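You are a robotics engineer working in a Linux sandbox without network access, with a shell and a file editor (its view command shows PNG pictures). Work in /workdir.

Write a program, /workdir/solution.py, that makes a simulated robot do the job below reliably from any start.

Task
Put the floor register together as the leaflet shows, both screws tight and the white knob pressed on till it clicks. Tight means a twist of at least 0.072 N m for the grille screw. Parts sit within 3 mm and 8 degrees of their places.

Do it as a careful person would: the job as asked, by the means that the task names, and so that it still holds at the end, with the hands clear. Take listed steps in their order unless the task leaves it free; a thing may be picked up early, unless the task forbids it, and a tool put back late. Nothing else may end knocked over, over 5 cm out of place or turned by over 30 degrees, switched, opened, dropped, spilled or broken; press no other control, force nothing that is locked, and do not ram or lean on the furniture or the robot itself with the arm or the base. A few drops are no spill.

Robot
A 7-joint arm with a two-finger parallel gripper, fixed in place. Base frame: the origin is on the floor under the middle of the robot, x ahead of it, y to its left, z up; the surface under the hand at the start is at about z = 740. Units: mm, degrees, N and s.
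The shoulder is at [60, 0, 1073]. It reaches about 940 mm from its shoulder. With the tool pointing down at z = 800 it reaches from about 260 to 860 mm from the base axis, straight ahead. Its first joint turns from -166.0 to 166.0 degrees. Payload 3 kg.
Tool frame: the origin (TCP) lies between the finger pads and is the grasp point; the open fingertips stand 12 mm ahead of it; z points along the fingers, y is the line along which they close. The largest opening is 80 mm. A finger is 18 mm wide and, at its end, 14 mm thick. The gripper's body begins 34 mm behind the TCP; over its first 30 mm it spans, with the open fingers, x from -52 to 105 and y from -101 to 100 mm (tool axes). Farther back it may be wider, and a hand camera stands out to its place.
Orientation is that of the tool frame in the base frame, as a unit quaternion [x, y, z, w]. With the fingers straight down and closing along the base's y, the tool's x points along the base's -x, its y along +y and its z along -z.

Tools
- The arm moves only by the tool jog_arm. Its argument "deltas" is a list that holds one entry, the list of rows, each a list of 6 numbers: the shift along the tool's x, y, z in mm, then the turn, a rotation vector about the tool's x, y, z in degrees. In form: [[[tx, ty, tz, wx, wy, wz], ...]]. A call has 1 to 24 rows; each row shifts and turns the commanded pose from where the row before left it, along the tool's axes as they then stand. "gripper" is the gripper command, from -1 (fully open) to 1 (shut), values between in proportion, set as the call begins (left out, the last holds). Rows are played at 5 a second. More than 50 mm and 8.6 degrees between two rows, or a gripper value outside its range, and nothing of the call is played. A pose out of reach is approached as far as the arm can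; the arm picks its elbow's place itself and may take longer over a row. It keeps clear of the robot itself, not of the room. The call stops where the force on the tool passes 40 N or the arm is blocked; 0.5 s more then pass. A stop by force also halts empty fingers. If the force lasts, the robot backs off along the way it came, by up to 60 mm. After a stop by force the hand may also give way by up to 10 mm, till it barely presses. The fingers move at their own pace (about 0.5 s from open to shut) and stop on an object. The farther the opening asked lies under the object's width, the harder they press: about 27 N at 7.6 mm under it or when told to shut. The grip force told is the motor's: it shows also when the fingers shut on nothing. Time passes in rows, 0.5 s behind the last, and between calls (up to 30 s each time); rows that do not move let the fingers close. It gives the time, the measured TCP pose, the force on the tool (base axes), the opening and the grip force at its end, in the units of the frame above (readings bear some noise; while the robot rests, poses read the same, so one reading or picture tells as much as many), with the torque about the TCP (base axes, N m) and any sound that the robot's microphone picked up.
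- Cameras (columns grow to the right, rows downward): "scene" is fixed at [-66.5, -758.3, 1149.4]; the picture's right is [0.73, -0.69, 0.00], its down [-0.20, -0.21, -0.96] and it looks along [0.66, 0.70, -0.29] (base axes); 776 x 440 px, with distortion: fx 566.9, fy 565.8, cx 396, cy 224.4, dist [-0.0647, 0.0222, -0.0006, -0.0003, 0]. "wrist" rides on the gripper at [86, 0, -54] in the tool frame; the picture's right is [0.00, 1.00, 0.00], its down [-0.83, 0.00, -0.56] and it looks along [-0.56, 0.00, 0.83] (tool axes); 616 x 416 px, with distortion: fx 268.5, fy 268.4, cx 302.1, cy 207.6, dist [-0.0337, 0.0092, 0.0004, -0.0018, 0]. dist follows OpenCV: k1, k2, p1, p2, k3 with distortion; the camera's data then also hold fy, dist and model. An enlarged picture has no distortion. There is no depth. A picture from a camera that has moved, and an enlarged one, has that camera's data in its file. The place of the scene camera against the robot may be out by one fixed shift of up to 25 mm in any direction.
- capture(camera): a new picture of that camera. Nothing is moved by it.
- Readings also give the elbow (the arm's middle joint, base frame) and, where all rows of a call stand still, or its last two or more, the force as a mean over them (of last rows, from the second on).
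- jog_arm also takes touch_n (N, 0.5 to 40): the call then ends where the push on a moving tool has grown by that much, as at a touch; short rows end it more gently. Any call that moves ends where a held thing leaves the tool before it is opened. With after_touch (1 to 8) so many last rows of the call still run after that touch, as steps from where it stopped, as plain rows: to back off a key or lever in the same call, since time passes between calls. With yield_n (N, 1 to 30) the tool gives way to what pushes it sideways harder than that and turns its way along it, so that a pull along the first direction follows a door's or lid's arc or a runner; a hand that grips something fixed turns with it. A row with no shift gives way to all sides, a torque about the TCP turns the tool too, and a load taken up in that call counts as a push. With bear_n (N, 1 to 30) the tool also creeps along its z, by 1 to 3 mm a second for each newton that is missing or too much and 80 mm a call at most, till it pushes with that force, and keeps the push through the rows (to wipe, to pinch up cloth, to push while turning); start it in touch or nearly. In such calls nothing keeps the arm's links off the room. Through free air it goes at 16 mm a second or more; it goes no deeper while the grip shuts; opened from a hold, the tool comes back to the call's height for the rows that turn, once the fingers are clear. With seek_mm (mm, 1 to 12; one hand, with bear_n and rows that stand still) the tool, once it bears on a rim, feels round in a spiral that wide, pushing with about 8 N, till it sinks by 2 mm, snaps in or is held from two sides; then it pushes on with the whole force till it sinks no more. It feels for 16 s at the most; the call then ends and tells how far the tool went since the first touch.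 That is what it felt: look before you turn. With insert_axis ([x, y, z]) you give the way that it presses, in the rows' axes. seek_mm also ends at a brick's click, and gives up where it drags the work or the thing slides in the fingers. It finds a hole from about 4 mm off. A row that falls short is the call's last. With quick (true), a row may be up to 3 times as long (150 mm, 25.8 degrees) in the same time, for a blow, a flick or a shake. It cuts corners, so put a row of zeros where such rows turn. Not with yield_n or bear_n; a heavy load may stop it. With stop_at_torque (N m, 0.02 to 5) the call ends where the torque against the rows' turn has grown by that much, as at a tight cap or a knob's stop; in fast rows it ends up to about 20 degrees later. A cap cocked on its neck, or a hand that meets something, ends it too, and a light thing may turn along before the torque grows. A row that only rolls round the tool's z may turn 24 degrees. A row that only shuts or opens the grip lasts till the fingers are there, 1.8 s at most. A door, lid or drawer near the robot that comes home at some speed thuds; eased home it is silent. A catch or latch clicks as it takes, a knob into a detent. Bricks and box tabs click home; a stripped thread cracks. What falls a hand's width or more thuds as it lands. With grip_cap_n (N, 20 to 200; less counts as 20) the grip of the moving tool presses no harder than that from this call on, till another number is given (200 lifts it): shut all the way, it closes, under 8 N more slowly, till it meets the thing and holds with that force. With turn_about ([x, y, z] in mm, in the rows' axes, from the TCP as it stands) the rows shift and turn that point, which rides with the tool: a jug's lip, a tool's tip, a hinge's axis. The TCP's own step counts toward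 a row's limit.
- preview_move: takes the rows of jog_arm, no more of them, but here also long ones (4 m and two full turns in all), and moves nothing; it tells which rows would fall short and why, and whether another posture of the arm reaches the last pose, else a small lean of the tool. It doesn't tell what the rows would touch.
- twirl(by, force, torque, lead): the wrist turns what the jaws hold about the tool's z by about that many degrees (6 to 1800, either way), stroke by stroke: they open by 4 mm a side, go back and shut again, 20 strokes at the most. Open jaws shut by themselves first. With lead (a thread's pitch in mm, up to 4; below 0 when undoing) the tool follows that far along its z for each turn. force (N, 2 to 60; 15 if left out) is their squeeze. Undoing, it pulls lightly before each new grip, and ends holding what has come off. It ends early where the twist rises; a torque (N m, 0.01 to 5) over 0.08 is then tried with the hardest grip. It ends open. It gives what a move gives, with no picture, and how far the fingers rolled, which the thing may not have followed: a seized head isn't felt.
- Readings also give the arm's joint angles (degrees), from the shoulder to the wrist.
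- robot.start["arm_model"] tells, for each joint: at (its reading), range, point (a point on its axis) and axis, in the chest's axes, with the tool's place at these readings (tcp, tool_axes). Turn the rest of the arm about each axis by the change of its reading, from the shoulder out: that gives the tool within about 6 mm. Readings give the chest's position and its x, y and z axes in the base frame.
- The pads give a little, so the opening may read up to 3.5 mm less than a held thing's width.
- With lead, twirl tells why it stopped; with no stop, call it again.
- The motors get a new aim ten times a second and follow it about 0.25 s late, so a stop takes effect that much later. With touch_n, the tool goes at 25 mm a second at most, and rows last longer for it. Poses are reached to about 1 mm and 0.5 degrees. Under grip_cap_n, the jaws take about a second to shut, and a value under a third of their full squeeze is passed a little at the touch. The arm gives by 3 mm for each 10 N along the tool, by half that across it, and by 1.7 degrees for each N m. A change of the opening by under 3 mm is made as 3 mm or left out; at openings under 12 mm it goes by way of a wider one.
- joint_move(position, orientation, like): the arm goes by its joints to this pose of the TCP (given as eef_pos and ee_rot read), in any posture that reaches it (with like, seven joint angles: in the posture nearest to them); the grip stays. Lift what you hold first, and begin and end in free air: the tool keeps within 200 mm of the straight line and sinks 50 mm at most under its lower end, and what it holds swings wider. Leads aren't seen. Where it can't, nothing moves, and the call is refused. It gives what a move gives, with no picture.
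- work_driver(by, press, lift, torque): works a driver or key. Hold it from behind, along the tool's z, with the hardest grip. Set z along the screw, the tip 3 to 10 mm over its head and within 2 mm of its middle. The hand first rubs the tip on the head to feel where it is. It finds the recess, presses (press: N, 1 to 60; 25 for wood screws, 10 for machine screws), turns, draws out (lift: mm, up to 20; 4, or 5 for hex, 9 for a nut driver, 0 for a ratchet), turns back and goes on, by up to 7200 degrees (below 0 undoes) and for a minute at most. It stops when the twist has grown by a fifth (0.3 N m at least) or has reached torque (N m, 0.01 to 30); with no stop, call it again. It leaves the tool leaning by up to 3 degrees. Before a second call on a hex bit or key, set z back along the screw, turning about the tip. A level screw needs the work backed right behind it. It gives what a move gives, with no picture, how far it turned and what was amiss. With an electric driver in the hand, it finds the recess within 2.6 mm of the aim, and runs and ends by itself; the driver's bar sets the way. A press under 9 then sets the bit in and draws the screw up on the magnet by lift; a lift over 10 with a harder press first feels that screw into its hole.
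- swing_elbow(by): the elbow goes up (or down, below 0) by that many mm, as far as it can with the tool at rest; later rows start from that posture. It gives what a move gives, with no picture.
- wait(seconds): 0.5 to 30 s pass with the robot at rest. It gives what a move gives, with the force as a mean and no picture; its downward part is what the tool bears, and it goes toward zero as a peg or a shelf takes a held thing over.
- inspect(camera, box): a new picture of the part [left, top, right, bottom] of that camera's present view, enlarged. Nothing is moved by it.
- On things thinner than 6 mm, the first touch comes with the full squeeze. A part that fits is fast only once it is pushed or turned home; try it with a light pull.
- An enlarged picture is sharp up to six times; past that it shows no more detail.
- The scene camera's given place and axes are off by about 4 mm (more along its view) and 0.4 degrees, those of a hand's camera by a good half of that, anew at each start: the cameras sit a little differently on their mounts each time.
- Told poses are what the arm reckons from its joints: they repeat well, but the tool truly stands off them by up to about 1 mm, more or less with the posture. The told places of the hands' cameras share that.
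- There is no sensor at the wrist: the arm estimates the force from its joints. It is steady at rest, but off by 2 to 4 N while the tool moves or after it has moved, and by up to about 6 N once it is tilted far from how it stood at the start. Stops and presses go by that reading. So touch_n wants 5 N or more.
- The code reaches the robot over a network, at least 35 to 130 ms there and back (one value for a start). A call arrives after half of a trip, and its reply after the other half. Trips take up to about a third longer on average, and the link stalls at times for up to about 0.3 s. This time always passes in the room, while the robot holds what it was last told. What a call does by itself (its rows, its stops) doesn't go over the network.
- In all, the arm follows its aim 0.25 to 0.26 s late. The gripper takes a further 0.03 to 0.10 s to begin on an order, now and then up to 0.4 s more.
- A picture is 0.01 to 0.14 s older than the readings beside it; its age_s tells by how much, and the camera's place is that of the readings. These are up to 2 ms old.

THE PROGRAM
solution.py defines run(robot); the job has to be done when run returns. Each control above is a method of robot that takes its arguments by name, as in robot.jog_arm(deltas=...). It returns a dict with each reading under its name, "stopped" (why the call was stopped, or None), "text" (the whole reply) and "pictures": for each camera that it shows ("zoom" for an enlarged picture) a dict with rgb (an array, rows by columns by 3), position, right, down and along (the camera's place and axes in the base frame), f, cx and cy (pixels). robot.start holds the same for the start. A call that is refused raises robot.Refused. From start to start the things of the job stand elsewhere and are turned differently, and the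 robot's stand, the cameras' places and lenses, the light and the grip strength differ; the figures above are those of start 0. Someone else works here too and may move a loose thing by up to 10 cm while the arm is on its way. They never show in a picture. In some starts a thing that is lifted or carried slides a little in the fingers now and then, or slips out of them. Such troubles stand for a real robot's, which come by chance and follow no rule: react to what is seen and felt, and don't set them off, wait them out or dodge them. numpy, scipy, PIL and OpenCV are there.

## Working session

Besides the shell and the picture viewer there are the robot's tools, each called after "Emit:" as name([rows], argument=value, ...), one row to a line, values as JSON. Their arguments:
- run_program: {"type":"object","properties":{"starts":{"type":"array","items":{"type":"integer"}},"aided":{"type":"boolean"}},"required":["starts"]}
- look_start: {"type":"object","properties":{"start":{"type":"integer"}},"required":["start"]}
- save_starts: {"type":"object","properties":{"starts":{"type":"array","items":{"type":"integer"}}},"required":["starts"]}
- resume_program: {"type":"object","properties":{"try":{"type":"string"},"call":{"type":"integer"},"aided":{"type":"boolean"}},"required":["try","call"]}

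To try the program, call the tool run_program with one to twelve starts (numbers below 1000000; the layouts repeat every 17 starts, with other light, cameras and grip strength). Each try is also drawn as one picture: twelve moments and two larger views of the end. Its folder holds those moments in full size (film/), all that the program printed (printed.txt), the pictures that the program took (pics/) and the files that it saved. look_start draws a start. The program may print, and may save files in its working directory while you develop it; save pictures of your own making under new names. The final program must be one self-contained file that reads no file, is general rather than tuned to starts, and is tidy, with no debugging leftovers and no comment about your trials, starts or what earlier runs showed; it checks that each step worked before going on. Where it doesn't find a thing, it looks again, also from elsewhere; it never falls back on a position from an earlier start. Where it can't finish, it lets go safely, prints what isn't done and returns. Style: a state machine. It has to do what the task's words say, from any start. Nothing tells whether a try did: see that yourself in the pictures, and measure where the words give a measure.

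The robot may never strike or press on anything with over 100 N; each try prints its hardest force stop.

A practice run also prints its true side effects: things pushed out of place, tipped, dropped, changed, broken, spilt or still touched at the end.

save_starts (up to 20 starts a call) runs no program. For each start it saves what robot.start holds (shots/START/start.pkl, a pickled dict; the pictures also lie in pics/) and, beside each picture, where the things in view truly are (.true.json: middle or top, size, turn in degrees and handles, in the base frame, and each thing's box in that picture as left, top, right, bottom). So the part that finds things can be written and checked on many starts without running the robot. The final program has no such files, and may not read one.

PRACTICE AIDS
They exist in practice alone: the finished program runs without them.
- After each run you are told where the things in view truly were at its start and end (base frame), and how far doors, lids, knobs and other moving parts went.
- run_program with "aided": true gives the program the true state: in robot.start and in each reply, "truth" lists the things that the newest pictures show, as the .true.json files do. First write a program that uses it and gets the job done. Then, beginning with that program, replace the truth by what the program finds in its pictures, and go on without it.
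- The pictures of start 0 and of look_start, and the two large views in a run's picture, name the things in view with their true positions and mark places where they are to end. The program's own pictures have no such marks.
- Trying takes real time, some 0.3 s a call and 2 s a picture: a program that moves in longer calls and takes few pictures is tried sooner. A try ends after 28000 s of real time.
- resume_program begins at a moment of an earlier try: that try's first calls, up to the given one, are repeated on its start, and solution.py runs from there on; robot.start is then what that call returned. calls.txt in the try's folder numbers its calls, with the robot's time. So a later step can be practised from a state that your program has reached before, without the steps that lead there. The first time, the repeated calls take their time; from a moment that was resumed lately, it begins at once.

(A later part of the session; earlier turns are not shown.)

```bash
cd /workdir && cat dev/p2_parts.py dev/p3_arm.py
```

```text
# ---------------------------------------------------------------- the parts

def both_sides(tone, corners, axis):
    return (tone, corners), (tone, corners * np.where(np.arange(3) == axis, -1, 1))


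RIM_HEIGHT = 56.0
FRAME = Shape(("dark", box(153, 55, (0, 55.2))), ("dark", box(173, 14, (53, 55.2))),
              sharp=lambda points: points[:, 2] > 52.5)
FRAME_RIM = Shape(*[("black", corners) for _, corners in FRAME.solids], sharp=FRAME.sharp)
FRAME_WALLS = Shape(*both_sides("dark", box(153, (46, 55), (0, RIM_HEIGHT)), 1),
                    *both_sides("dark", box((145, 153), 55, (0, RIM_HEIGHT)), 0))
UPPER_WALLS = Shape(*both_sides(None, box((150, 153), 55, (20, RIM_HEIGHT)), 0))
LOUVER = Shape(("brass", drum(1, [(-51, 2.6), (51, 2.6)], (-17.1, 0, 2.5))),
               ("pale", box((-15, 20), 44.2, (0, 1.2))), (None, box(8.5, 6.5, (0, 21))))
BLADE = Shape(("pale", box(17.5, 44.2, (0, 1.2))))
ROD = Shape(LOUVER.solids[0], LOUVER.solids[2])
BAR = Shape(("red", box(138, 2, (1, 19))), ("red", box(7.5, 2, (18, 42.7))),
            ("red", box(2.5, 2, (42, 54))))
BAR_BACK = Shape(*BAR.solids, sharp=lambda points: points[:, 2] > 17)
STEM_END = Shape(("lit red", box(2.9, 2, (53, 53.1))))
GRILLE = Shape(*both_sides("copper", box(174.5, (47, 68.8), (7, 11)), 1),
               *both_sides("copper", box(146, (47, 50), (2, 11)), 1),
               *both_sides("copper", box((143.8, 174.5), 68.8, (7, 11)), 0),
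               *both_sides("copper", box(31, (4.1, 11), (8, 11)), 1),
               *both_sides("copper", box((30, 146), 5.3, (6.5, 11)), 0),
               *both_sides("copper", box((30.2, 34), 47, (7, 11)), 0))
GRILLE_RIM = Shape(("copper", box(174.3, 68.7, (7, 11))))
KNOB = Shape(("pale", drum(2, [(17.8, 8.05), (18, 8)])))
KNOB_FOOT = Shape(("pale", drum(2, [(0, 9.6), (14, 9.6)], sides=48)),
                  sharp=lambda points: points[:, 2] < 0.2)
KNOB_BODY = Shape(("white", drum(2, [(0, 9.95), (14.2, 10), (18, 7.6)], sides=48)))
# A screw's origin is the middle of its head; x runs toward its tip.
SCREW = Shape(("brass", drum(0, [(-2, 3.5), (-0.8, 4.4), (2, 4.4)])),
              ("brass", drum(0, [(2, 2.3), (16.9, 2.3), (18, 1.7)])))
HEAD = Shape(SCREW.solids[0])
CROWN = Shape(SCREW.solids[0], sharp=lambda points: points[:, 0] < 0)
HOLE = Shape(("shade", drum(2, [(-0.55, 3.0), (-0.5, 3.0)])))
SCREW_LIE = (0, 0, 4.4, 0, 9, 0)
# The driver's origin is the point of its axis where it is gripped; x runs toward its tip.
DRIVER = Shape(("brass", drum(0, [(-25, 5.1), (-22, 12.2), (-17, 16), (-10, 16.2)])),
               ("dark", drum(0, [(-10, 16.2), (27, 16.5), (53.5, 11.6)])),
               ("brass", drum(0, [(53.5, 11.6), (71, 12.8), (76, 10)])),
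               ("steel", drum(0, [(76, 2.7), (173.5, 2.7), (178.5, 0.8)])))
DRIVER_LIE = (0, 0, 16.2, 0, 1.8, 0)
DRIVER_CAPS = Shape(DRIVER.solids[0], DRIVER.solids[2],
                    sharp=lambda points: np.abs(points[:, 0] - 22) > 32.5)
BIT = Shape((None, drum(0, [(-100, 2.7), (-16, 2.7)])),
            ("shade", drum(0, [(-15, 2.95), (-8, 2.95), (0, 0.4)])))
TIPS = {"screw": 18.0, "driver": 178.5, "knob": 0.0}
# The wooden block is known by its two holes.
BLOCK = Shape(*both_sides("dot", drum(2, [(18, 2.8), (18.1, 2.8)], (24, 0, 0)), 0))
# The leaflet is known by the four drawings in its lower row; its origin is under its front edge.
LEAFLET_LEAN = make_pose([0, 0, 0], turn([-26.7, 0, 0]))
LEAFLET = Shape(*[("shade", apply(LEAFLET_LEAN, [[x, 0, up] for x, up in drawing])) for drawing in (
    ((-195, 62), (-112, 38), (-103, 68), (-186, 89)), ((-99, 12), (2, 12), (2, 74), (-99, 97)),
    ((9, 76), (88, 50), (99, 80), (18, 101)), ((107, 52), (197, 52), (197, 88), (107, 88)))])


def fingertips(width):
    """The rounded ends of both fingers, in the tool's axes."""
    side = [(8.5, -9), (8.5, 8), (7.6, 11.1), (5.6, 12.3), (3, 12.5)]
    tip = np.array([[s * x, y, z] for x, z in side for s in (1, -1)
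                    for y in (width / 2, width / 2 + 11)])
    return [tip, tip * [1, -1, 1]]


def finger_solids(width):
    """All of the fingers that can hide something from the wrist camera."""
    pad = box(9, (width / 2, width / 2 + 15), (-10, 12.5))
    shank = box(11, (width / 2, width / 2 + 27), (-36, -9))
    return [solid * [1, side, 1] for solid in (pad, shank) for side in (1, -1)]


def skin(corners, pitch):
    """Points all over the faces of a box."""
    low, high = corners.min(0), corners.max(0)
    counts = np.ceil((high - low) / pitch).astype(int) + 1
    shares = np.stack(np.meshgrid(*[np.linspace(0, 1, n) for n in counts]), -1).reshape(-1, 3)
    return low + shares[np.any((shares == 0) | (shares == 1), 1)] * (high - low)


@functools.lru_cache(maxsize=None)
def hand_skin(width):
    """Points over the fingers, the gripper's body, its plug, the camera and the wrist."""
    inner = width / 2
    finger = np.concatenate([skin(box(6, (inner, inner + 14), (9, 12.5)), 4),
                             skin(box(8.5, (inner, inner + 14), (-9, 10)), 4),
                             skin(box(10, (inner + 2, inner + 19), (-20, -9)), 6),
                             skin(box(11, (inner + 2, inner + 27), (-34, -20)), 7)])
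    return np.concatenate([finger, finger * [1, -1, 1],
                           skin(box(22, 101, (-48, -34)), 8), skin(box(27, 101, (-68, -48)), 12),
                           skin(box(32, 101, (-130, -68)), 16),
                           skin(box((-52, -32), 20, (-95, -46)), 10),
                           skin(box((68, 108), 20, (-80, -37)), 10),
                           skin(box((32, 70), 20, (-90, -55)), 14),
                           skin(box(55, 55, (-290, -130)), 28)])


# The room that each kind of thing takes, as boxes in its own axes.
BULK = {
    "frame": [box(153, 55, (0, RIM_HEIGHT)), box(173, 14, (0, RIM_HEIGHT)),
              box(115, 75, (0, 12)), box(175, 30, (0, 12))],
    "leaflet": [box(220, (-2, 120), (0, 300))],
    "wall": [box((-900, -585), (30, 200), (0, 1200))],
    "grille": [box(175, 69, (0, 11))],
    "tie bar": [box(138, 2, (0, 20)), box(8, 5, (0, 54))],
    "stand": [box(122, 20, (0, 18))],
    "driver": [box((-24, 81), 17, 17), box((81, 180), 4, 4)],
    "louver": [box((-20, -14), 51, (0, 5.2)), box((-15, 20), 44.5, (0, 1.5)), box(8, 6, (0, 21))],
    "knob": [box(10, 10, (0, 18))],
    "block": [box(46, 19, (0, 19))],
    "screw": [box((-2, 18), 4.5, 4.5)],
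    "head": [box(5, 5, (0, 9))],
}
BULK["fitted louver"] = BULK["louver"]
TABLE_TOP = box((-575, 555), (-272, 395), 999)
HOLLOWS = {"frame": box(150, 49, 500), "grille": box(30, 47, 500)}


# ---------------------------------------------------------------- arm and camera

def way(start, goal, step, turn_step=8.0, fewest=0.5):
    """Poses from start to goal; the hand turns the way that its last joint allows."""
    swing = hand_yaw(goal) - hand_yaw(start)
    if np.linalg.norm(offset(start, goal)[3:]) < 30:
        swing = wrap(swing)
    lean = turn_vector(start[:3, :3].T @ turn_z(-swing) @ goal[:3, :3])
    shift = goal[:3, 3] - start[:3, 3]
    count = math.ceil(max(np.linalg.norm(shift) / step, math.hypot(swing, np.linalg.norm(lean))
                          * (1.4 if abs(swing) > 5 < np.linalg.norm(lean) else 1) / turn_step, fewest))
    return [make_pose(start[:3, 3] + shift * share,
                      turn_z(swing * share) @ start[:3, :3] @ turn(lean * share))
            for share in np.arange(1, count + 1) / count]


class Arm:
    """Moves the tool. pose is where it stands, aim where it was last sent."""

    def __init__(self, robot):
        self.robot = robot
        self.sounds = []
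        self.take(robot.start)
        self.aim = self.pose
        self.wrist_range = robot.start["arm_model"]["range"][6]
        chest = np.array(robot.start["chest position"], float)
        self.shoulder = chest + robot.start["arm_model"]["point"][1] @ np.array(
            robot.start["chest axes"], float)

    def take(self, reply):
        self.reply = reply
        self.pose = make_pose(reply["eef_pos"], Rotation.from_quat(reply["ee_rot"]).as_matrix())
        self.width = float(reply["grip_width"])
        if reply.get("heard"):
            self.sounds.append(str(reply["heard"]))

    @property
    def height(self):
        return self.pose[2, 3] - TABLE

    def strain(self, pose):
        """0 for a pose that is easy to reach; above 1 for one that is likely out of reach."""
        fingers = pose[:3, 2]
        back = self.shoulder - (pose[:3, 3] - 207 * fingers)
        back -= 88 * unit(back - (back @ fingers) * fingers)
        stretch = np.linalg.norm(back)
        twist = abs(hand_yaw(pose) - heading(pose[:3, 3]) - 45)
        slope = math.acos(min(1, (stretch ** 2 + 48200) / (786 * stretch))) + math.asin(back[2] / stretch)
        bend = math.degrees(slope + math.atan2(-fingers[:2] @ unit(back[:2]), -fingers[2]))
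        return max(0, (stretch - 670) / 44, (300 - stretch) / 80, (twist - 125) / 31, (bend - 98) / 27)

    def shortfall(self, poses):
        """0 if the arm can run through the poses, 1 if it lags on the way, 2 if it misses the last."""
        picks = np.unique(np.linspace(len(poses) - 1, 0, 24).round().astype(int))
        stops = [self.aim] + [poses[pick] for pick in picks]
        rows = [offset(a, b).tolist() for a, b in zip(stops, stops[1:])]
        told = self.robot.preview_move(deltas=[rows]).get("would fall short")
        if not told:
            return 0
        return 2 if str(len(rows)) in re.findall(r"\d+", told.split("(")[0]) else 1

    def play(self, poses, **options):
        """Runs through the poses and tells why it stopped early, or None."""
        for first in range(0, len(poses), 24):
            chunk = [self.aim] + poses[first:first + 24]
            rows = [offset(a, b).tolist() for a, b in zip(chunk, chunk[1:])]
            self.take(self.robot.jog_arm(deltas=[rows], **options))
            self.aim = chunk[-1]
            if self.reply["stopped"]:
                self.aim = self.pose
                return self.reply["stopped"]
        return None

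    def rest(self, seconds=0.5):
        self.take(self.robot.wait(seconds=seconds))

    def go(self, *goals, step=40.0, turn_step=8.0, **options):
        """Through free air to the goals, one after the other."""
        poses = [self.aim]
        for goal in goals:
            poses += way(poses[-1], goal, step, turn_step)
        stopped = self.play(poses[1:] + poses[-1:] * 2, **options)
        if stopped:
            raise Trouble(f"the arm stopped: {stopped}")
        miss = offset(self.pose, self.aim)
        if np.linalg.norm(miss[:3]) > 5 or np.linalg.norm(miss[3:]) > 2.5:
            self.aim = self.pose
            if np.linalg.norm(miss[:3]) > 15 or np.linalg.norm(miss[3:]) > 5:
                raise OutOfReach("the arm did not reach its pose")

    def settle(self, goal, within=(0.7, 0.5, 0.8), tries=4, **options):
        """Goes to a near goal and corrects until the readings agree with it."""
        self.go(goal, step=10, **options)
        for _ in range(tries):
            miss = offset(self.pose, goal)
            if np.all(np.abs(miss[:3]) < within) and np.linalg.norm(miss[3:]) < 0.4:
                break
            self.go(nudged(self.aim, miss), step=10, **options)

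    def feel(self, shift, force=8.0, step=1.5):
        """Moves by shift unless the tool meets something; tells whether it did."""
        stopped = self.play(way(self.aim, shifted(self.aim, shift), step), touch_n=force)
        if stopped and self.slipped():
            raise Trouble(f"the arm stopped: {stopped}")
        return bool(stopped)

    def slipped(self):
        return "left the tool" in str(self.reply["stopped"])

    def do(self, control, **options):
        """Runs a control that moves the arm by itself, and gives what it told."""
        self.take(getattr(self.robot, control)(**options))
        self.aim = self.pose
        return self.reply["text"]

    def straighten(self, pose):
        """Goes by the joints to this pose, with the elbow up and the wrist untwisted."""
        self.do("joint_move", position=pose[:3, 3].tolist(),
                orientation=Rotation.from_matrix(pose[:3, :3]).as_quat().tolist(),
                like=[heading(pose[:3, 3]), 10, 0, 115, 0, 55, -45])

    def twisted(self):
        return np.abs(self.reply["joint angles"])[[2, 4]].max() > 90

    def unwind(self):
        """Rolls the hand until its last joint is well clear of its stops."""
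        excess = self.reply["joint angles"][6] - np.mean(self.wrist_range)
        roll = np.clip(excess, -100, 100) - excess
        self.play([nudged(self.aim, [0, 0, 0, 0, 0, roll * share])
                   for share in (0.2, 0.4, 0.6, 0.8, 1, 1, 1)])

    def rise(self, height, step=12.0):
        self.go(raised(self.aim, height), step=step)

    def grip(self, width):
        self.play([self.aim] * 3, gripper=float(np.clip(1 - width / 40, -1, 1)))
        return self.width


class Camera:
    """The wrist camera. mount is its pose in the tool's axes."""

    def __init__(self, robot, arm):
        self.robot, self.arm = robot, arm
        self.shot = robot.start["pictures"]["wrist"]
        self.mount = inverse(arm.pose) @ self.told_pose(self.shot)
        self.roll = np.eye(3)
        self.tint = (0.0, 0.0)

    @staticmethod
    def told_pose(shot):
        axes = np.stack([shot["right"], shot["down"], shot["along"]], 1)
        return make_pose(shot["position"], Rotation.from_matrix(axes).as_matrix())

    def shoot(self, points):
        """The whole view, or an enlarged part of it that holds the points."""
        if points is not None:
            lens = Lens(self.shot, self.arm.pose @ self.mount)
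            pixels = np.clip(lens.project(points), 0, lens.size)
            low, high = pixels.min(0), pixels.max(0)
            size = lens.size * max(1 / 6, np.max((high - low) / lens.size))
            corner = np.clip((low + high - size) / 2, 0, lens.size - size)
            if size[0] < 0.9 * lens.size[0]:
                window = [int(v) for v in np.r_[corner, corner + size]]
                return self.robot.inspect(camera="wrist", box=window), "zoom"
        return self.robot.capture(camera="wrist"), "wrist"

    def take(self, points=None):
        self.arm.rest()
        reply, name = self.shoot(points)
        shot, hand = reply["pictures"][name], self.arm.pose
        pose = make_pose(apply(hand, self.mount[:3, 3]), self.told_pose(shot)[:3, :3] @ self.roll)
        return Picture(shot, pose, self.tint,
                       [apply(hand, solid) for solid in finger_solids(self.arm.width)])

    def calibrate(self, least):
        """Finds the camera's place on the hand from the open fingertips; tells whether it did."""
        width, mount = self.arm.width, self.mount
        picture = self.take(apply(self.arm.pose, box(14, width / 2 + 12, (-9, 17))))
        picture.pose, picture.hiders = np.eye(4), []

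        def near_pads(points):
            points = apply(mount, points)
            return (np.abs(points[:, 1]) < width / 2 + 8) & (points[:, 2] > -6)

        tips = Shape(*[("dark", apply(inverse(mount), tip)) for tip in fingertips(width)],
                     sharp=near_pads)
        fit = best_fit(fit_shape(tips, [picture], make_pose(guess), (3, 3, 4, 0, 0, 0.3), 4, slack=0.25)
                       for guess in itertools.product((0, 3.5, -3.5), (0, 3.5, -3.5), (0, 6, -6)))
        if fit.score > least:
            self.mount = mount @ inverse(fit.pose)
            self.roll = self.roll @ fit.pose[:3, :3].T
        return fit.score > least

    def vantage(self, target, distance, yaw, elevation):
        """The hand's pose from which the camera looks at the target."""
        ahead = angle_between(self.mount[:3, 2], UP)
        rot = hand_down(yaw, 90 - ahead - elevation)
        return make_pose(target - rot @ (self.mount[:3, 3] + distance * self.mount[:3, 2]), rot)


# ---------------------------------------------------------------- the bench

class Thing:
    def __init__(self, kind, pose):
        self.kind, self.pose = kind, pose
        self.setbacks = 0

    @property
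    def place(self):
        return self.pose[:3, 3]

    def boxes(self):
        pose = self.pose @ LEAFLET_LEAN if self.kind == "leaflet" else self.pose
        return [(pose, corners) for corners in BULK[self.kind]]

    def solids(self, margin=0.0):
        return [apply(pose, corners + margin * np.sign(corners - corners.mean(0)))
                for pose, corners in self.boxes()]

    def gaps(self, points):
        return np.min([box_gaps(corners, apply(inverse(pose), points))
                       for pose, corners in self.boxes()], 0)

    def distance(self, points, hollow=False):
        """The least distance of the points from this thing; below zero inside it."""
        gaps = self.gaps(points)
        if hollow and self.kind in HOLLOWS:
            gaps = np.maximum(gaps, -box_gaps(HOLLOWS[self.kind], apply(inverse(self.pose), points)))
        return float(gaps.min())


class Bench:
    """What is known to stand on the table. pose lies under the frame, y away from the robot."""

    def __init__(self, pose):
        self.pose = pose
        self.things = [Thing("wall", pose)]

    def at(self, x, y, z=0.0):
        return apply(self.pose, [x, y, z])

    def bears(self, points):
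        """Which points lie over the table."""
        return box_gaps(TABLE_TOP, apply(inverse(self.pose), points)) < 0

    def all(self, kind):
        return [thing for thing in self.things if thing.kind == kind]

    def add(self, kind, pose):
        self.things.append(Thing(kind, pose))
        return self.things[-1]

    def forget(self, *things):
        self.things = [thing for thing in self.things if thing not in things]

    def hiders(self, but=(), margin=0.0):
        return [solid for thing in self.things if thing not in but and thing.kind != "wall"
                for solid in thing.solids(margin)]

    def hides(self, point, eye):
        """Whether the register or the leaflet stands in the line of sight to a point outside it."""
        sights = [thing.gaps(np.linspace(point, eye, 60)) for thing in self.things
                  if thing.kind in ("frame", "grille", "leaflet")]
        return any(gaps[0] > 0 and gaps.min() < min(gaps[0] - 1, 6) for gaps in sights)

    def level_under(self, point):
        """The height of the surface that a small thing at this point rests on."""
        level = TABLE
        for solid in self.hiders(self.all("screw")):
            outline = cv2.convexHull(solid[:, :2].astype(np.float32))[:, 0]
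            if solid[:, 2].max() < point[2] - 1 and depth_in(outline, point[None, :2])[0] > -3:
                level = max(level, solid[:, 2].max())
        return level

    def room(self, hand, width, but=(), load=(), spare=0.0):
        """The free room round the hand and its load, 40 at most; spare lifts fingers and load."""
        local = hand_skin(2 * math.ceil(width / 2))
        points = apply(hand, local)
        fingers = local[:, 2] > -15
        points[fingers, 2] += spare
        room = min(40.0, points[~fingers, 2].min() - TABLE)
        if len(load):
            points = np.r_[points, apply(hand, load) + spare * UP]
            room = min(room, points[:, 2].min() - TABLE)
        for thing in self.things:
            if thing not in but:
                corners = np.concatenate(thing.solids())
                reach = max(room, 0)
                near = points[np.all((points > corners.min(0) - reach) & (points < corners.max(0) + reach), 1)]
                if len(near):
                    room = min(room, thing.distance(near, hollow=True))
        return room

    def way_round(self, start, goal, margin):
        """The corners of a short way that keeps from over the register as far as it can."""
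        ends = apply(inverse(self.pose), [start, goal])[:, :2]
        half = np.array([175, 69]) + margin
        posts = [[x, -half[1]] for x in (-half[0], half[0], *ends[:, 0])] + [half, half * [-1, 1]]

        def cost(corners):
            points = np.linspace(corners[:-1], corners[1:], 40)
            over = np.all(np.abs(points) < half - 1, -1).mean(0)
            return np.linalg.norm(np.diff(corners, axis=0), axis=1) @ (1 + 5 * over) + 20 * len(corners)

        corners = min((np.array([ends[0], *via, ends[1]]) for count in (0, 1, 2)
                       for via in itertools.permutations(posts, count)
                       if count < 2 or min(via[0][1], via[1][1]) < 0), key=cost)
        return np.array([self.at(x, y)[:2] for x, y in corners])
```

```bash
cd /workdir && sed -n 1,400p dev/p4_job.py
```

```text
# ---------------------------------------------------------------- finding and handling things

class Sought(NamedTuple):
    """How a kind of thing is sought: by which mark at which level, and how it lies from there."""
    shape: Shape
    mark: Shape
    level: float
    yaws: range
    apart: tuple
    least: float
    lies: tuple = ((0, 0, 0, 0, 0, 0),)


class Long(NamedTuple):
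    """A long thing in any attitude shows its tone within radius of its spine's x axis."""
    shape: Shape
    tone: str
    spine: np.ndarray
    length: float
    radius: float
    spins: tuple


class Grip(NamedTuple):
    """Where a thing can be pinched: the point, the line along which, and its width there."""
    point: tuple
    across: tuple
    width: float
    cost: float = 0.0


SOUGHT = {
    "grille": Sought(GRILLE, GRILLE, 11, range(0, 180, 2), (250, 100), 0.35),
    "tie bar": Sought(BAR, BAR, 22, range(0, 180, 2), (250, 30), 0.25, ((0, 0, 5, 0, 0, 0),)),
    "driver": Sought(DRIVER_CAPS, DRIVER, 16, range(0, 360, 3), (40, 40), 0.12, (DRIVER_LIE,)),
    "louver": Sought(LOUVER, BLADE, 1, range(0, 180, 4), (30, 80), 0.2,
                     ((-2.5, 0, 0, 0, 0, 0), (2.5, 0, 0, 0, 0, 180))),
    "knob": Sought(KNOB, KNOB, 17, range(1), (30, 30), 0.3),
    "screw": Sought(SCREW, SCREW, 6, range(0, 360, 30), (25, 25), 0.3),
    "block": Sought(BLOCK, BLOCK, 18, range(0, 180, 4), (60, 60), 0.22),
}
SPINS = tuple(range(0, 360, 30))
LONG = {
    "louver": [Long(LOUVER, "brass", make_pose([-17.1, 0, 2.5], turn_z(90)), 102, 7, SPINS),
               Long(LOUVER, "grey", make_pose([2.5, 0, 0.6], turn_z(90)), 88, 22, SPINS)],
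    "tie bar": [Long(BAR_BACK, "red", make_pose([0, 0, 12]), 276, 16, SPINS)],
    "grille": [Long(GRILLE, "copper", make_pose([0, 0, 9]), 350, 80, (0, 10, -10, 20, -20, 32, -32))],
    "driver": [Long(DRIVER_CAPS, "brass", make_pose([25.5, 0, 0]), 101, 22, (0,))],
}
TAB_EDGES = Grip((0, 0, 37.5), (1, 0, 0), 15)
GRIPS = {
    "louver": [Grip((0, 0, 14), (0, 1, 0), 12), Grip((0, 0, 14), (1, 0, 0), 16, 1)]
    + [Grip((0, y, 1.5), (1, 0, 0), 39.5, 3) for y in (-26, 26)]
    + [Grip((x, y, 1), (0, 0, 1), 3, 3) for x in (-14, 14) for y in (-26, 26)],
    "tie bar": [Grip((0, 0, 36), (0, 1, 0), 4), TAB_EDGES],
    "grille": [Grip((0, 0, 8), (0, 1, 0), 22)],
    "driver": [Grip((x, 0, 0), (0, 1, 0), 32, abs(x - 22) / 8) for x in (4, 22)],
    "knob": [Grip((0, 0, 8), (0, 1, 0), 19.5), Grip((0, 0, 9), (0, 0, 1), 18, 2)],
}
LAYING_TURNS = np.array([hand_down(0, tilt, roll) for tilt in range(-46, 43, 2) for roll in range(-14, 15, 2)])
ROUND_ABOUT = {"driver": (1, 0, 0), "knob": (0, 0, 1)}
# How far a load keeps from the open register until it has to go over it.
BERTH = {"louver": 78, "screw": 30, "knob": 30}
FLAT = (8, 8, 0, 0, 0, 8)
TIP_REACH = 12.5
CLEARANCE = 22.0
LANE = 45.0
EASY_REACH, FULL_REACH = 800.0, 960.0
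MISHAP_REACH = (40, 40, 100, 22, 22, 35)


class Hands:
    """Looking, moving, picking up and putting down; the job's steps build on these.

    held is the thing in the fingers, with its pose in the tool's axes. stray is a thing that was
    let go or lost and has not been seen since, with the pose that it is thought to have. mishaps
    are the poses at which the hand lately failed; plans keep away from them.
    """

    def __init__(self, robot):
        self.robot = robot
        self.arm = Arm(robot)
        self.camera = Camera(robot, self.arm)
        self.bench = None
        self.calibrated = False
        self.surveys = itertools.count()
        self.chance = np.random.default_rng(0)
        self.held, self.stray = None, None
        self.home, self.least_width = None, 0.0
        self.mishaps = []

    # -- moving

    def load(self):
        """Points over the held thing, in the tool's axes."""
        if self.held is None:
            return ()
        return apply(self.held.pose, np.concatenate([skin(b, 10) for b in BULK[self.held.kind]]))

    def clear_level(self, pose, opening, load):
        """(level, room): the lowest level, from this pose up, with room to spare, or with most."""
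        rooms, most_strain = {}, max(0.9, self.arm.strain(pose))
        for lift in (0, 8, 16, 28, 40, 55, 70, 90, 115, 150, 200, 270, 350):
            if self.arm.strain(raised(pose, lift)) > most_strain + 0.05:
                break
            rooms[lift] = self.bench.room(raised(pose, lift), opening, load=load)
            if rooms[lift] >= CLEARANCE:
                break
        lift = max(rooms, key=lambda lift: rooms[lift] - lift / 100)
        return pose[2, 3] + lift, rooms[lift]

    def route(self, stops, opening, step):
        """(poses, least room) over whatever stands between the stops; a load goes no higher than need be."""
        poses, load = [stops[0].copy()], self.load()
        for start, goal in zip(stops, stops[1:]):
            corners = np.array([start[:2, 3], goal[:2, 3]])
            if self.held and self.held.kind in BERTH:
                corners = self.bench.way_round(start[:3, 3], goal[:3, 3], BERTH[self.held.kind])
            run = np.r_[0, np.cumsum(np.linalg.norm(np.diff(corners, axis=0), axis=1) + 0.1)]
            leg = way(start, goal, math.inf, 7.5, fewest=run[-1] / (step - 2))
            for pose, at in zip(leg, np.linspace(0, run[-1], len(leg) + 1)[1:]):
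                pose[:2, 3] = [np.interp(at, run, corners[:, axis]) for axis in (0, 1)]
            poses += leg
        if self.held:
            for pose in poses:
                pose[2, 3] = min(stops[0][2, 3], stops[-1][2, 3])
        levels, rooms = zip(*[self.clear_level(pose, opening, load) for pose in poses])
        for index, pose in enumerate(poses):
            pose[2, 3] = max(levels[max(0, index - 1):index + 2])
        return poses, min(rooms[1:])

    def open_air(self, pose):
        """This pose, moved to where nothing tall stands near."""
        x, _, z = apply(inverse(self.bench.pose), pose[:3, 3])
        return make_pose(self.bench.at(np.clip(x, -280, 280), -110, z), pose[:3, :3])

    def travel(self, goal, width=None):
        """To the goal; where the straight way is tight or out of reach, the hand turns in the open."""
        arm, routes = self.arm, []
        opening, step = max(arm.width, width or 0), 28 if self.held else 40
        if self.bench.room(goal, opening, load=self.load()) > -1:
            for via in ([], [self.open_air(arm.aim), self.open_air(goal)]):
                poses, room = self.route([arm.aim, *via, goal], opening, step)
                if room > 2:
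                    routes.append((arm.shortfall(poses + [goal]), len(via) - room, poses))
                    if room > 10 and routes[-1][0] == 0:
                        break
        shortfall, _, poses = min(routes, key=lambda route: route[:2], default=(2, 0, None))
        log("travel", [(r[0], round(r[1])) for r in routes]) if len(routes) != 1 or shortfall else None
        if shortfall == 2:
            self.mishaps.append(goal)
            raise OutOfReach("the hand has no way to its pose")
        options = {} if width is None else {"gripper": 1 - width / 40}
        arm.go(*poses, goal, step=step, **options)

    def untangle(self):
        """After falling short of a pose: back to an easy posture."""
        arm = self.arm
        if self.held or not self.bench:
            arm.do("swing_elbow", by=400)
            return
        easy = self.open_air(raised(arm.aim, 280 - arm.height))
        with contextlib.suppress(OutOfReach):
            arm.go(*self.route([arm.aim, easy], arm.width, 40)[0])
        arm.straighten(make_pose(easy[:3, 3], hand_down(heading(easy[:3, 3]) + 45)))

    def way_in(self, hand, opening, but=()):
        """The direction from which the hand gets to this pose past the grille's rim, or None."""
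        points = apply(hand, hand_skin(2 * math.ceil(opening / 2)))
        roofs = [grille for grille in self.bench.all("grille") if grille not in but]

        def open_above(shift):
            return all(roof.distance(points + shift + lift * UP, hollow=True) > 1.5
                       for roof in roofs for lift in range(3, 64, 10))

        if open_above(0):
            return UP
        for lane in (-hand[:3, 2], unit(-hand[:3, 2] * [1, 1, 0.15])):
            if open_above(LANE * lane) and all(
                    self.bench.room(shifted(hand, run * lane + 3 * UP), opening, but, spare=3) > 1
                    for run in np.linspace(0, LANE, 6)):
                return lane
        return None

    def back_out(self, height, step):
        """Up by so much, after drawing out from under the grille's rim where need be."""
        arm = self.arm
        lane = self.way_in(arm.aim, arm.width) if self.bench else None
        if lane is not None and lane is not UP:
            arm.go(raised(arm.aim, 3), shifted(arm.aim, LANE * lane + 3 * UP), step=5)
        arm.rise(height, step)

    def cheapest(self, offers, but=(), least_room=1.5, spare=0.0, load=(), aslant=False):
        """Of (cost, pose, opening, ...) offers, the best for cost, free room and easy reach.

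        The hand has to get to the pose from above, or else, if aslant, from any side.
        """
        best, least = None, np.inf
        for offer in sorted(offers, key=lambda offer: offer[0]):
            strain = self.arm.strain(offer[1])
            cost = offer[0] + 6 * strain ** 2
            if strain < 1 and cost < least:
                failures = sum(math.exp(-np.sum((offset(mishap, offer[1]) / MISHAP_REACH) ** 2))
                               for mishap in self.mishaps)
                room = self.bench.room(offer[1], offer[2], but, load, spare)
                cost += 6 * failures + 0.06 * max(0, 12 - room) ** 2
                if room >= least_room and cost < least and failures < 2.2:
                    lane = self.way_in(offer[1], offer[2], but)
                    cost += 3 * (lane is not UP)
                    if (lane is UP or aslant and lane is not None) and cost < least:
                        best, least = (cost,) + offer[1:], cost
        return best

    def free_spots(self):
        spots = [self.bench.at(x, y) for x in range(-440, 441, 55) for y in range(-170, 101, 45)]
        return [spot for spot in spots
                if min(thing.distance(spot[None]) for thing in self.bench.things) > 50]

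    # -- looking

    def face(self, target, distance, yaw=None, elevation=80, width=None):
        """Takes the camera to look at the target from about that side."""
        yaw = heading(target) if yaw is None else yaw
        offers = []
        for aside, lower, farther in itertools.product(
                (0, 20, -20, 45, -45, 90, -90, 135, -135, 180), (0, 10, 20, 32, -12), (1, 1.3, 1.7)):
            hand = self.camera.vantage(target, distance * farther, yaw + aside, elevation - lower)
            if self.arm.strain(hand) < 0.7:
                hidden = self.bench.hides(target, apply(hand, self.camera.mount[:3, 3]))
                offers.append((abs(aside) / 20 + abs(lower) / 8 + (farther - 1) * 8 + 9 * hidden,
                               hand, max(self.arm.width, width or 0)))
        for _ in range(4):
            best = self.cheapest(offers, least_room=20)
            if best is None:
                break
            with contextlib.suppress(OutOfReach):
                return self.travel(best[1], width)
            if self.arm.twisted():
                self.untangle()
            else:
                offers = [offer for offer in offers if offer[1] is not best[1]]
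        raise OutOfReach("no place to look from")

    def snap(self, target, span):
        """An enlarged picture that reaches span to either side of the target."""
        lens = self.arm.pose @ self.camera.mount
        return self.camera.take(target + box(span, 0.6 * span, 0) @ lens[:3, :3].T)

    def view(self, target, distance, yaw=None, elevation=80, span=None, width=None):
        self.face(target, distance, yaw, elevation, width)
        return self.camera.take() if span is None else self.snap(target, span)

    def close_up(self, shape, pose, margin):
        """A picture of a shape from where the hand stands."""
        around = box(*[(low - margin, high + margin) for low, high
                       in zip(shape.corners.min(0), shape.corners.max(0))])
        return self.camera.take(apply(pose, around))

    def lookouts(self, again):
        """Takes the camera over each part of the table in turn, the nearest first."""
        spots = [(-300, -120), (-420, 120), (0, 0), (400, 120), (300, -120)] if again else [
            (-370, -30), (0, 20), (370, -30)]
        while spots:
            spot = min(spots, key=lambda s: np.linalg.norm(self.bench.at(*s) - self.arm.pose[:3, 3]))
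            spots.remove(spot)
            try:
                self.face(self.bench.at(*spot), 400 if again else 440,
                          yaw_of(self.bench.pose) + (110 if again else 90), 85, 4 if again else 80)
            except OutOfReach:
                continue
            yield spot

    def survey(self):
        """Pictures of the whole table, and in them the loose things that are not known yet."""
        bench = self.bench
        pictures = [self.camera.take() for _ in self.lookouts(again=next(self.surveys) % 2)]
        self.find_leaflet(pictures)
        for kind, count in self.wanted().items():
            if len(bench.all(kind)) < count:
                self.find(kind, count, pictures)

    def wanted(self):
        raise NotImplementedError

    def find_leaflet(self, pictures):
        bench = self.bench
        known = bench.all("leaflet")
        spots = apply(bench.pose, list(itertools.product(range(-320, 321, 8), range(70, 300, 8), [0])))
        guesses = []
        for yaw in yaw_of(bench.pose) + np.arange(-30, 31, 3):
            contrast = outline_contrast(LEAFLET, pictures, spots, turn_z(yaw))
            guesses.append((contrast.max(), make_pose(spots[contrast.argmax()], turn_z(yaw))))
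        guesses.sort(key=lambda guess: -guess[0])
        best = best_fit(fit_shape(LEAFLET, pictures, pose, FLAT, 8, slack=1.5) for _, pose in guesses[:3])
        if best.score > 0.35:
            bench.forget(*known)
            bench.add("leaflet", best.pose)
        elif not known:
            raise Trouble("the leaflet is not in sight")

    def find(self, kind, count, pictures):
        sought, bench = SOUGHT[kind], self.bench
        hiders = bench.hiders([t for t in bench.things if t.kind in ("stand", "screw")], 1)
        plan = Plan(pictures, nudged(bench.pose, [-10, 10, sought.level, 0, 0, 0]), (565, 285), 2,
                    hiders)
        matches = plan.search(sought.mark, sought.yaws, 7, sought.apart, count + 3, sought.least)
        fits = [(fit_shape(sought.shape, pictures, nudged(pose, lie), FLAT, 8, hiders, 1.2), match)
                for pose, match in matches for lie in sought.lies]
        for fit, _ in sorted(fits, key=lambda pair: -pair[0].score * pair[1]):
            body = apply(fit.pose, sought.shape.middle + box(4, 4, 0) - sought.shape.middle[2] * UP)
            fresh = all(thing.distance(body) > 8 for thing in bench.all(kind))
            near = np.linalg.norm(fit.pose[:2, 3]) < FULL_REACH
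            if fresh and near and fit.score > 0.42 and len(bench.all(kind)) < count:
                bench.add(kind, fit.pose)

    def need(self, kind):
        """The known things of a kind; looks for them, twice if need be, where there is none."""
        for _ in range(2):
            if not self.bench.all(kind):
                self.survey()
        if not self.bench.all(kind):
            self.stray = Thing(kind, self.bench.pose)
            raise Trouble(f"no {kind} in sight")
        return self.bench.all(kind)

    def make_stray(self, thing):
        self.bench.forget(thing)
        self.stray = thing

    def lose(self, thing, why):
        """The trouble that a known thing has to be sought anew."""
        self.make_stray(thing)
        thing.setbacks += 1
        return Trouble(why)

    def refit(self, thing, shape, pictures, spread=FLAT, reach=8, least=0.55):
        """Corrects a thing's pose from nearer pictures."""
        hiders = self.bench.hiders([thing] + self.bench.all("stand") + self.bench.all("louver"))
        fit = fit_shape(shape, pictures, thing.pose, spread, reach, hiders)
        if fit.score < least:
            raise self.lose(thing, f"the {thing.kind} is not where it was")
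        thing.pose = fit.pose

    def check_hold(self, shape, picture, spread, reach=6, least=0.5, about=0.0):
        """Measures how the held thing sits in the fingers; spread holds at x = about."""
        hand, pivot = self.arm.pose, make_pose([about, 0, 0])
        shape = Shape(*[(tone, corners - [about, 0, 0]) for tone, corners in shape.solids],
                      sharp=shape.sharp)
        guess = hand @ self.held.pose @ pivot
        fit = best_fit(fit_shape(shape, [picture], raised(guess, -sag), spread, near)
                       for sag, near in ((0, 1.5), (2.5, 1.5), (5, 1.5), (0, reach)))
        if fit.score < least:
            raise Trouble(f"the {self.held.kind} does not sit in the fingers as it should")
        self.held.pose = inverse(hand) @ fit.pose @ inverse(pivot)

    # -- finding a thing in any attitude

    def lookalikes(self, margin):
        """The parts of known things whose colour could be taken for another thing's."""
        return [(pose, corners + margin * np.sign(corners - corners.mean(0)))
                for thing in self.bench.things if thing.kind not in ("frame", "grille", "wall")
                for pose, corners in thing.boxes()[:1]]

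    def search(self, kind, place):
        """The pose of a thing that was last known near the place, or None."""
        spots = [self.bench.at(x, y) for x in (-420, -210, 0, 210, 420) for y in (-150, 50)]
        spots += [apply(grille.pose, [0, 0, 11]) for grille in self.bench.all("grille") if kind not in LONG]
        spots.sort(key=lambda spot: np.linalg.norm(spot - place))
        for spot in [np.r_[place[:2], TABLE]] + spots:
            with contextlib.suppress(OutOfReach):
                pose = self.search_long(kind, spot) if kind in LONG else self.search_small(kind, spot)
                if pose is not None:
                    return pose
        return None

    def search_small(self, kind, spot):
        sought, bench = SOUGHT[kind], self.bench
        picture = self.view(spot, 300, None, 86, 170, 80)
        on_grille = spot[2] > TABLE + 5
        if kind == "screw":
            hiders = [apply(*part) for part in self.lookalikes(1)]
        else:
            hiders = [grille.solids(2)[0] for grille in bench.all("grille") if not on_grille]
        plan = Plan([picture], make_pose(spot + sought.level * UP), (200, 200), 1, hiders)
        for pose, _ in plan.search(sought.mark, sought.yaws, 5, sought.apart, 6 if on_grille else 3,
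                                   0.8 * sought.least):
            pixel = picture.project(apply(pose, sought.mark.middle * [1, 1, 0]))
            level = bench.level_under(picture.on_level(pixel, TABLE + 70))
            place = picture.on_level(pixel, level + sought.level)
            if bench.bears(place):
                pose = self.locate_screw(place) if kind == "screw" else self.locate_knob(place - 7.5 * UP)
                if pose is not None:
                    return pose
        return None

    def locate_screw(self, place):
        """The pose of the brass speck at this place, if it is a screw; a side view may be blocked."""
        fits = []
```

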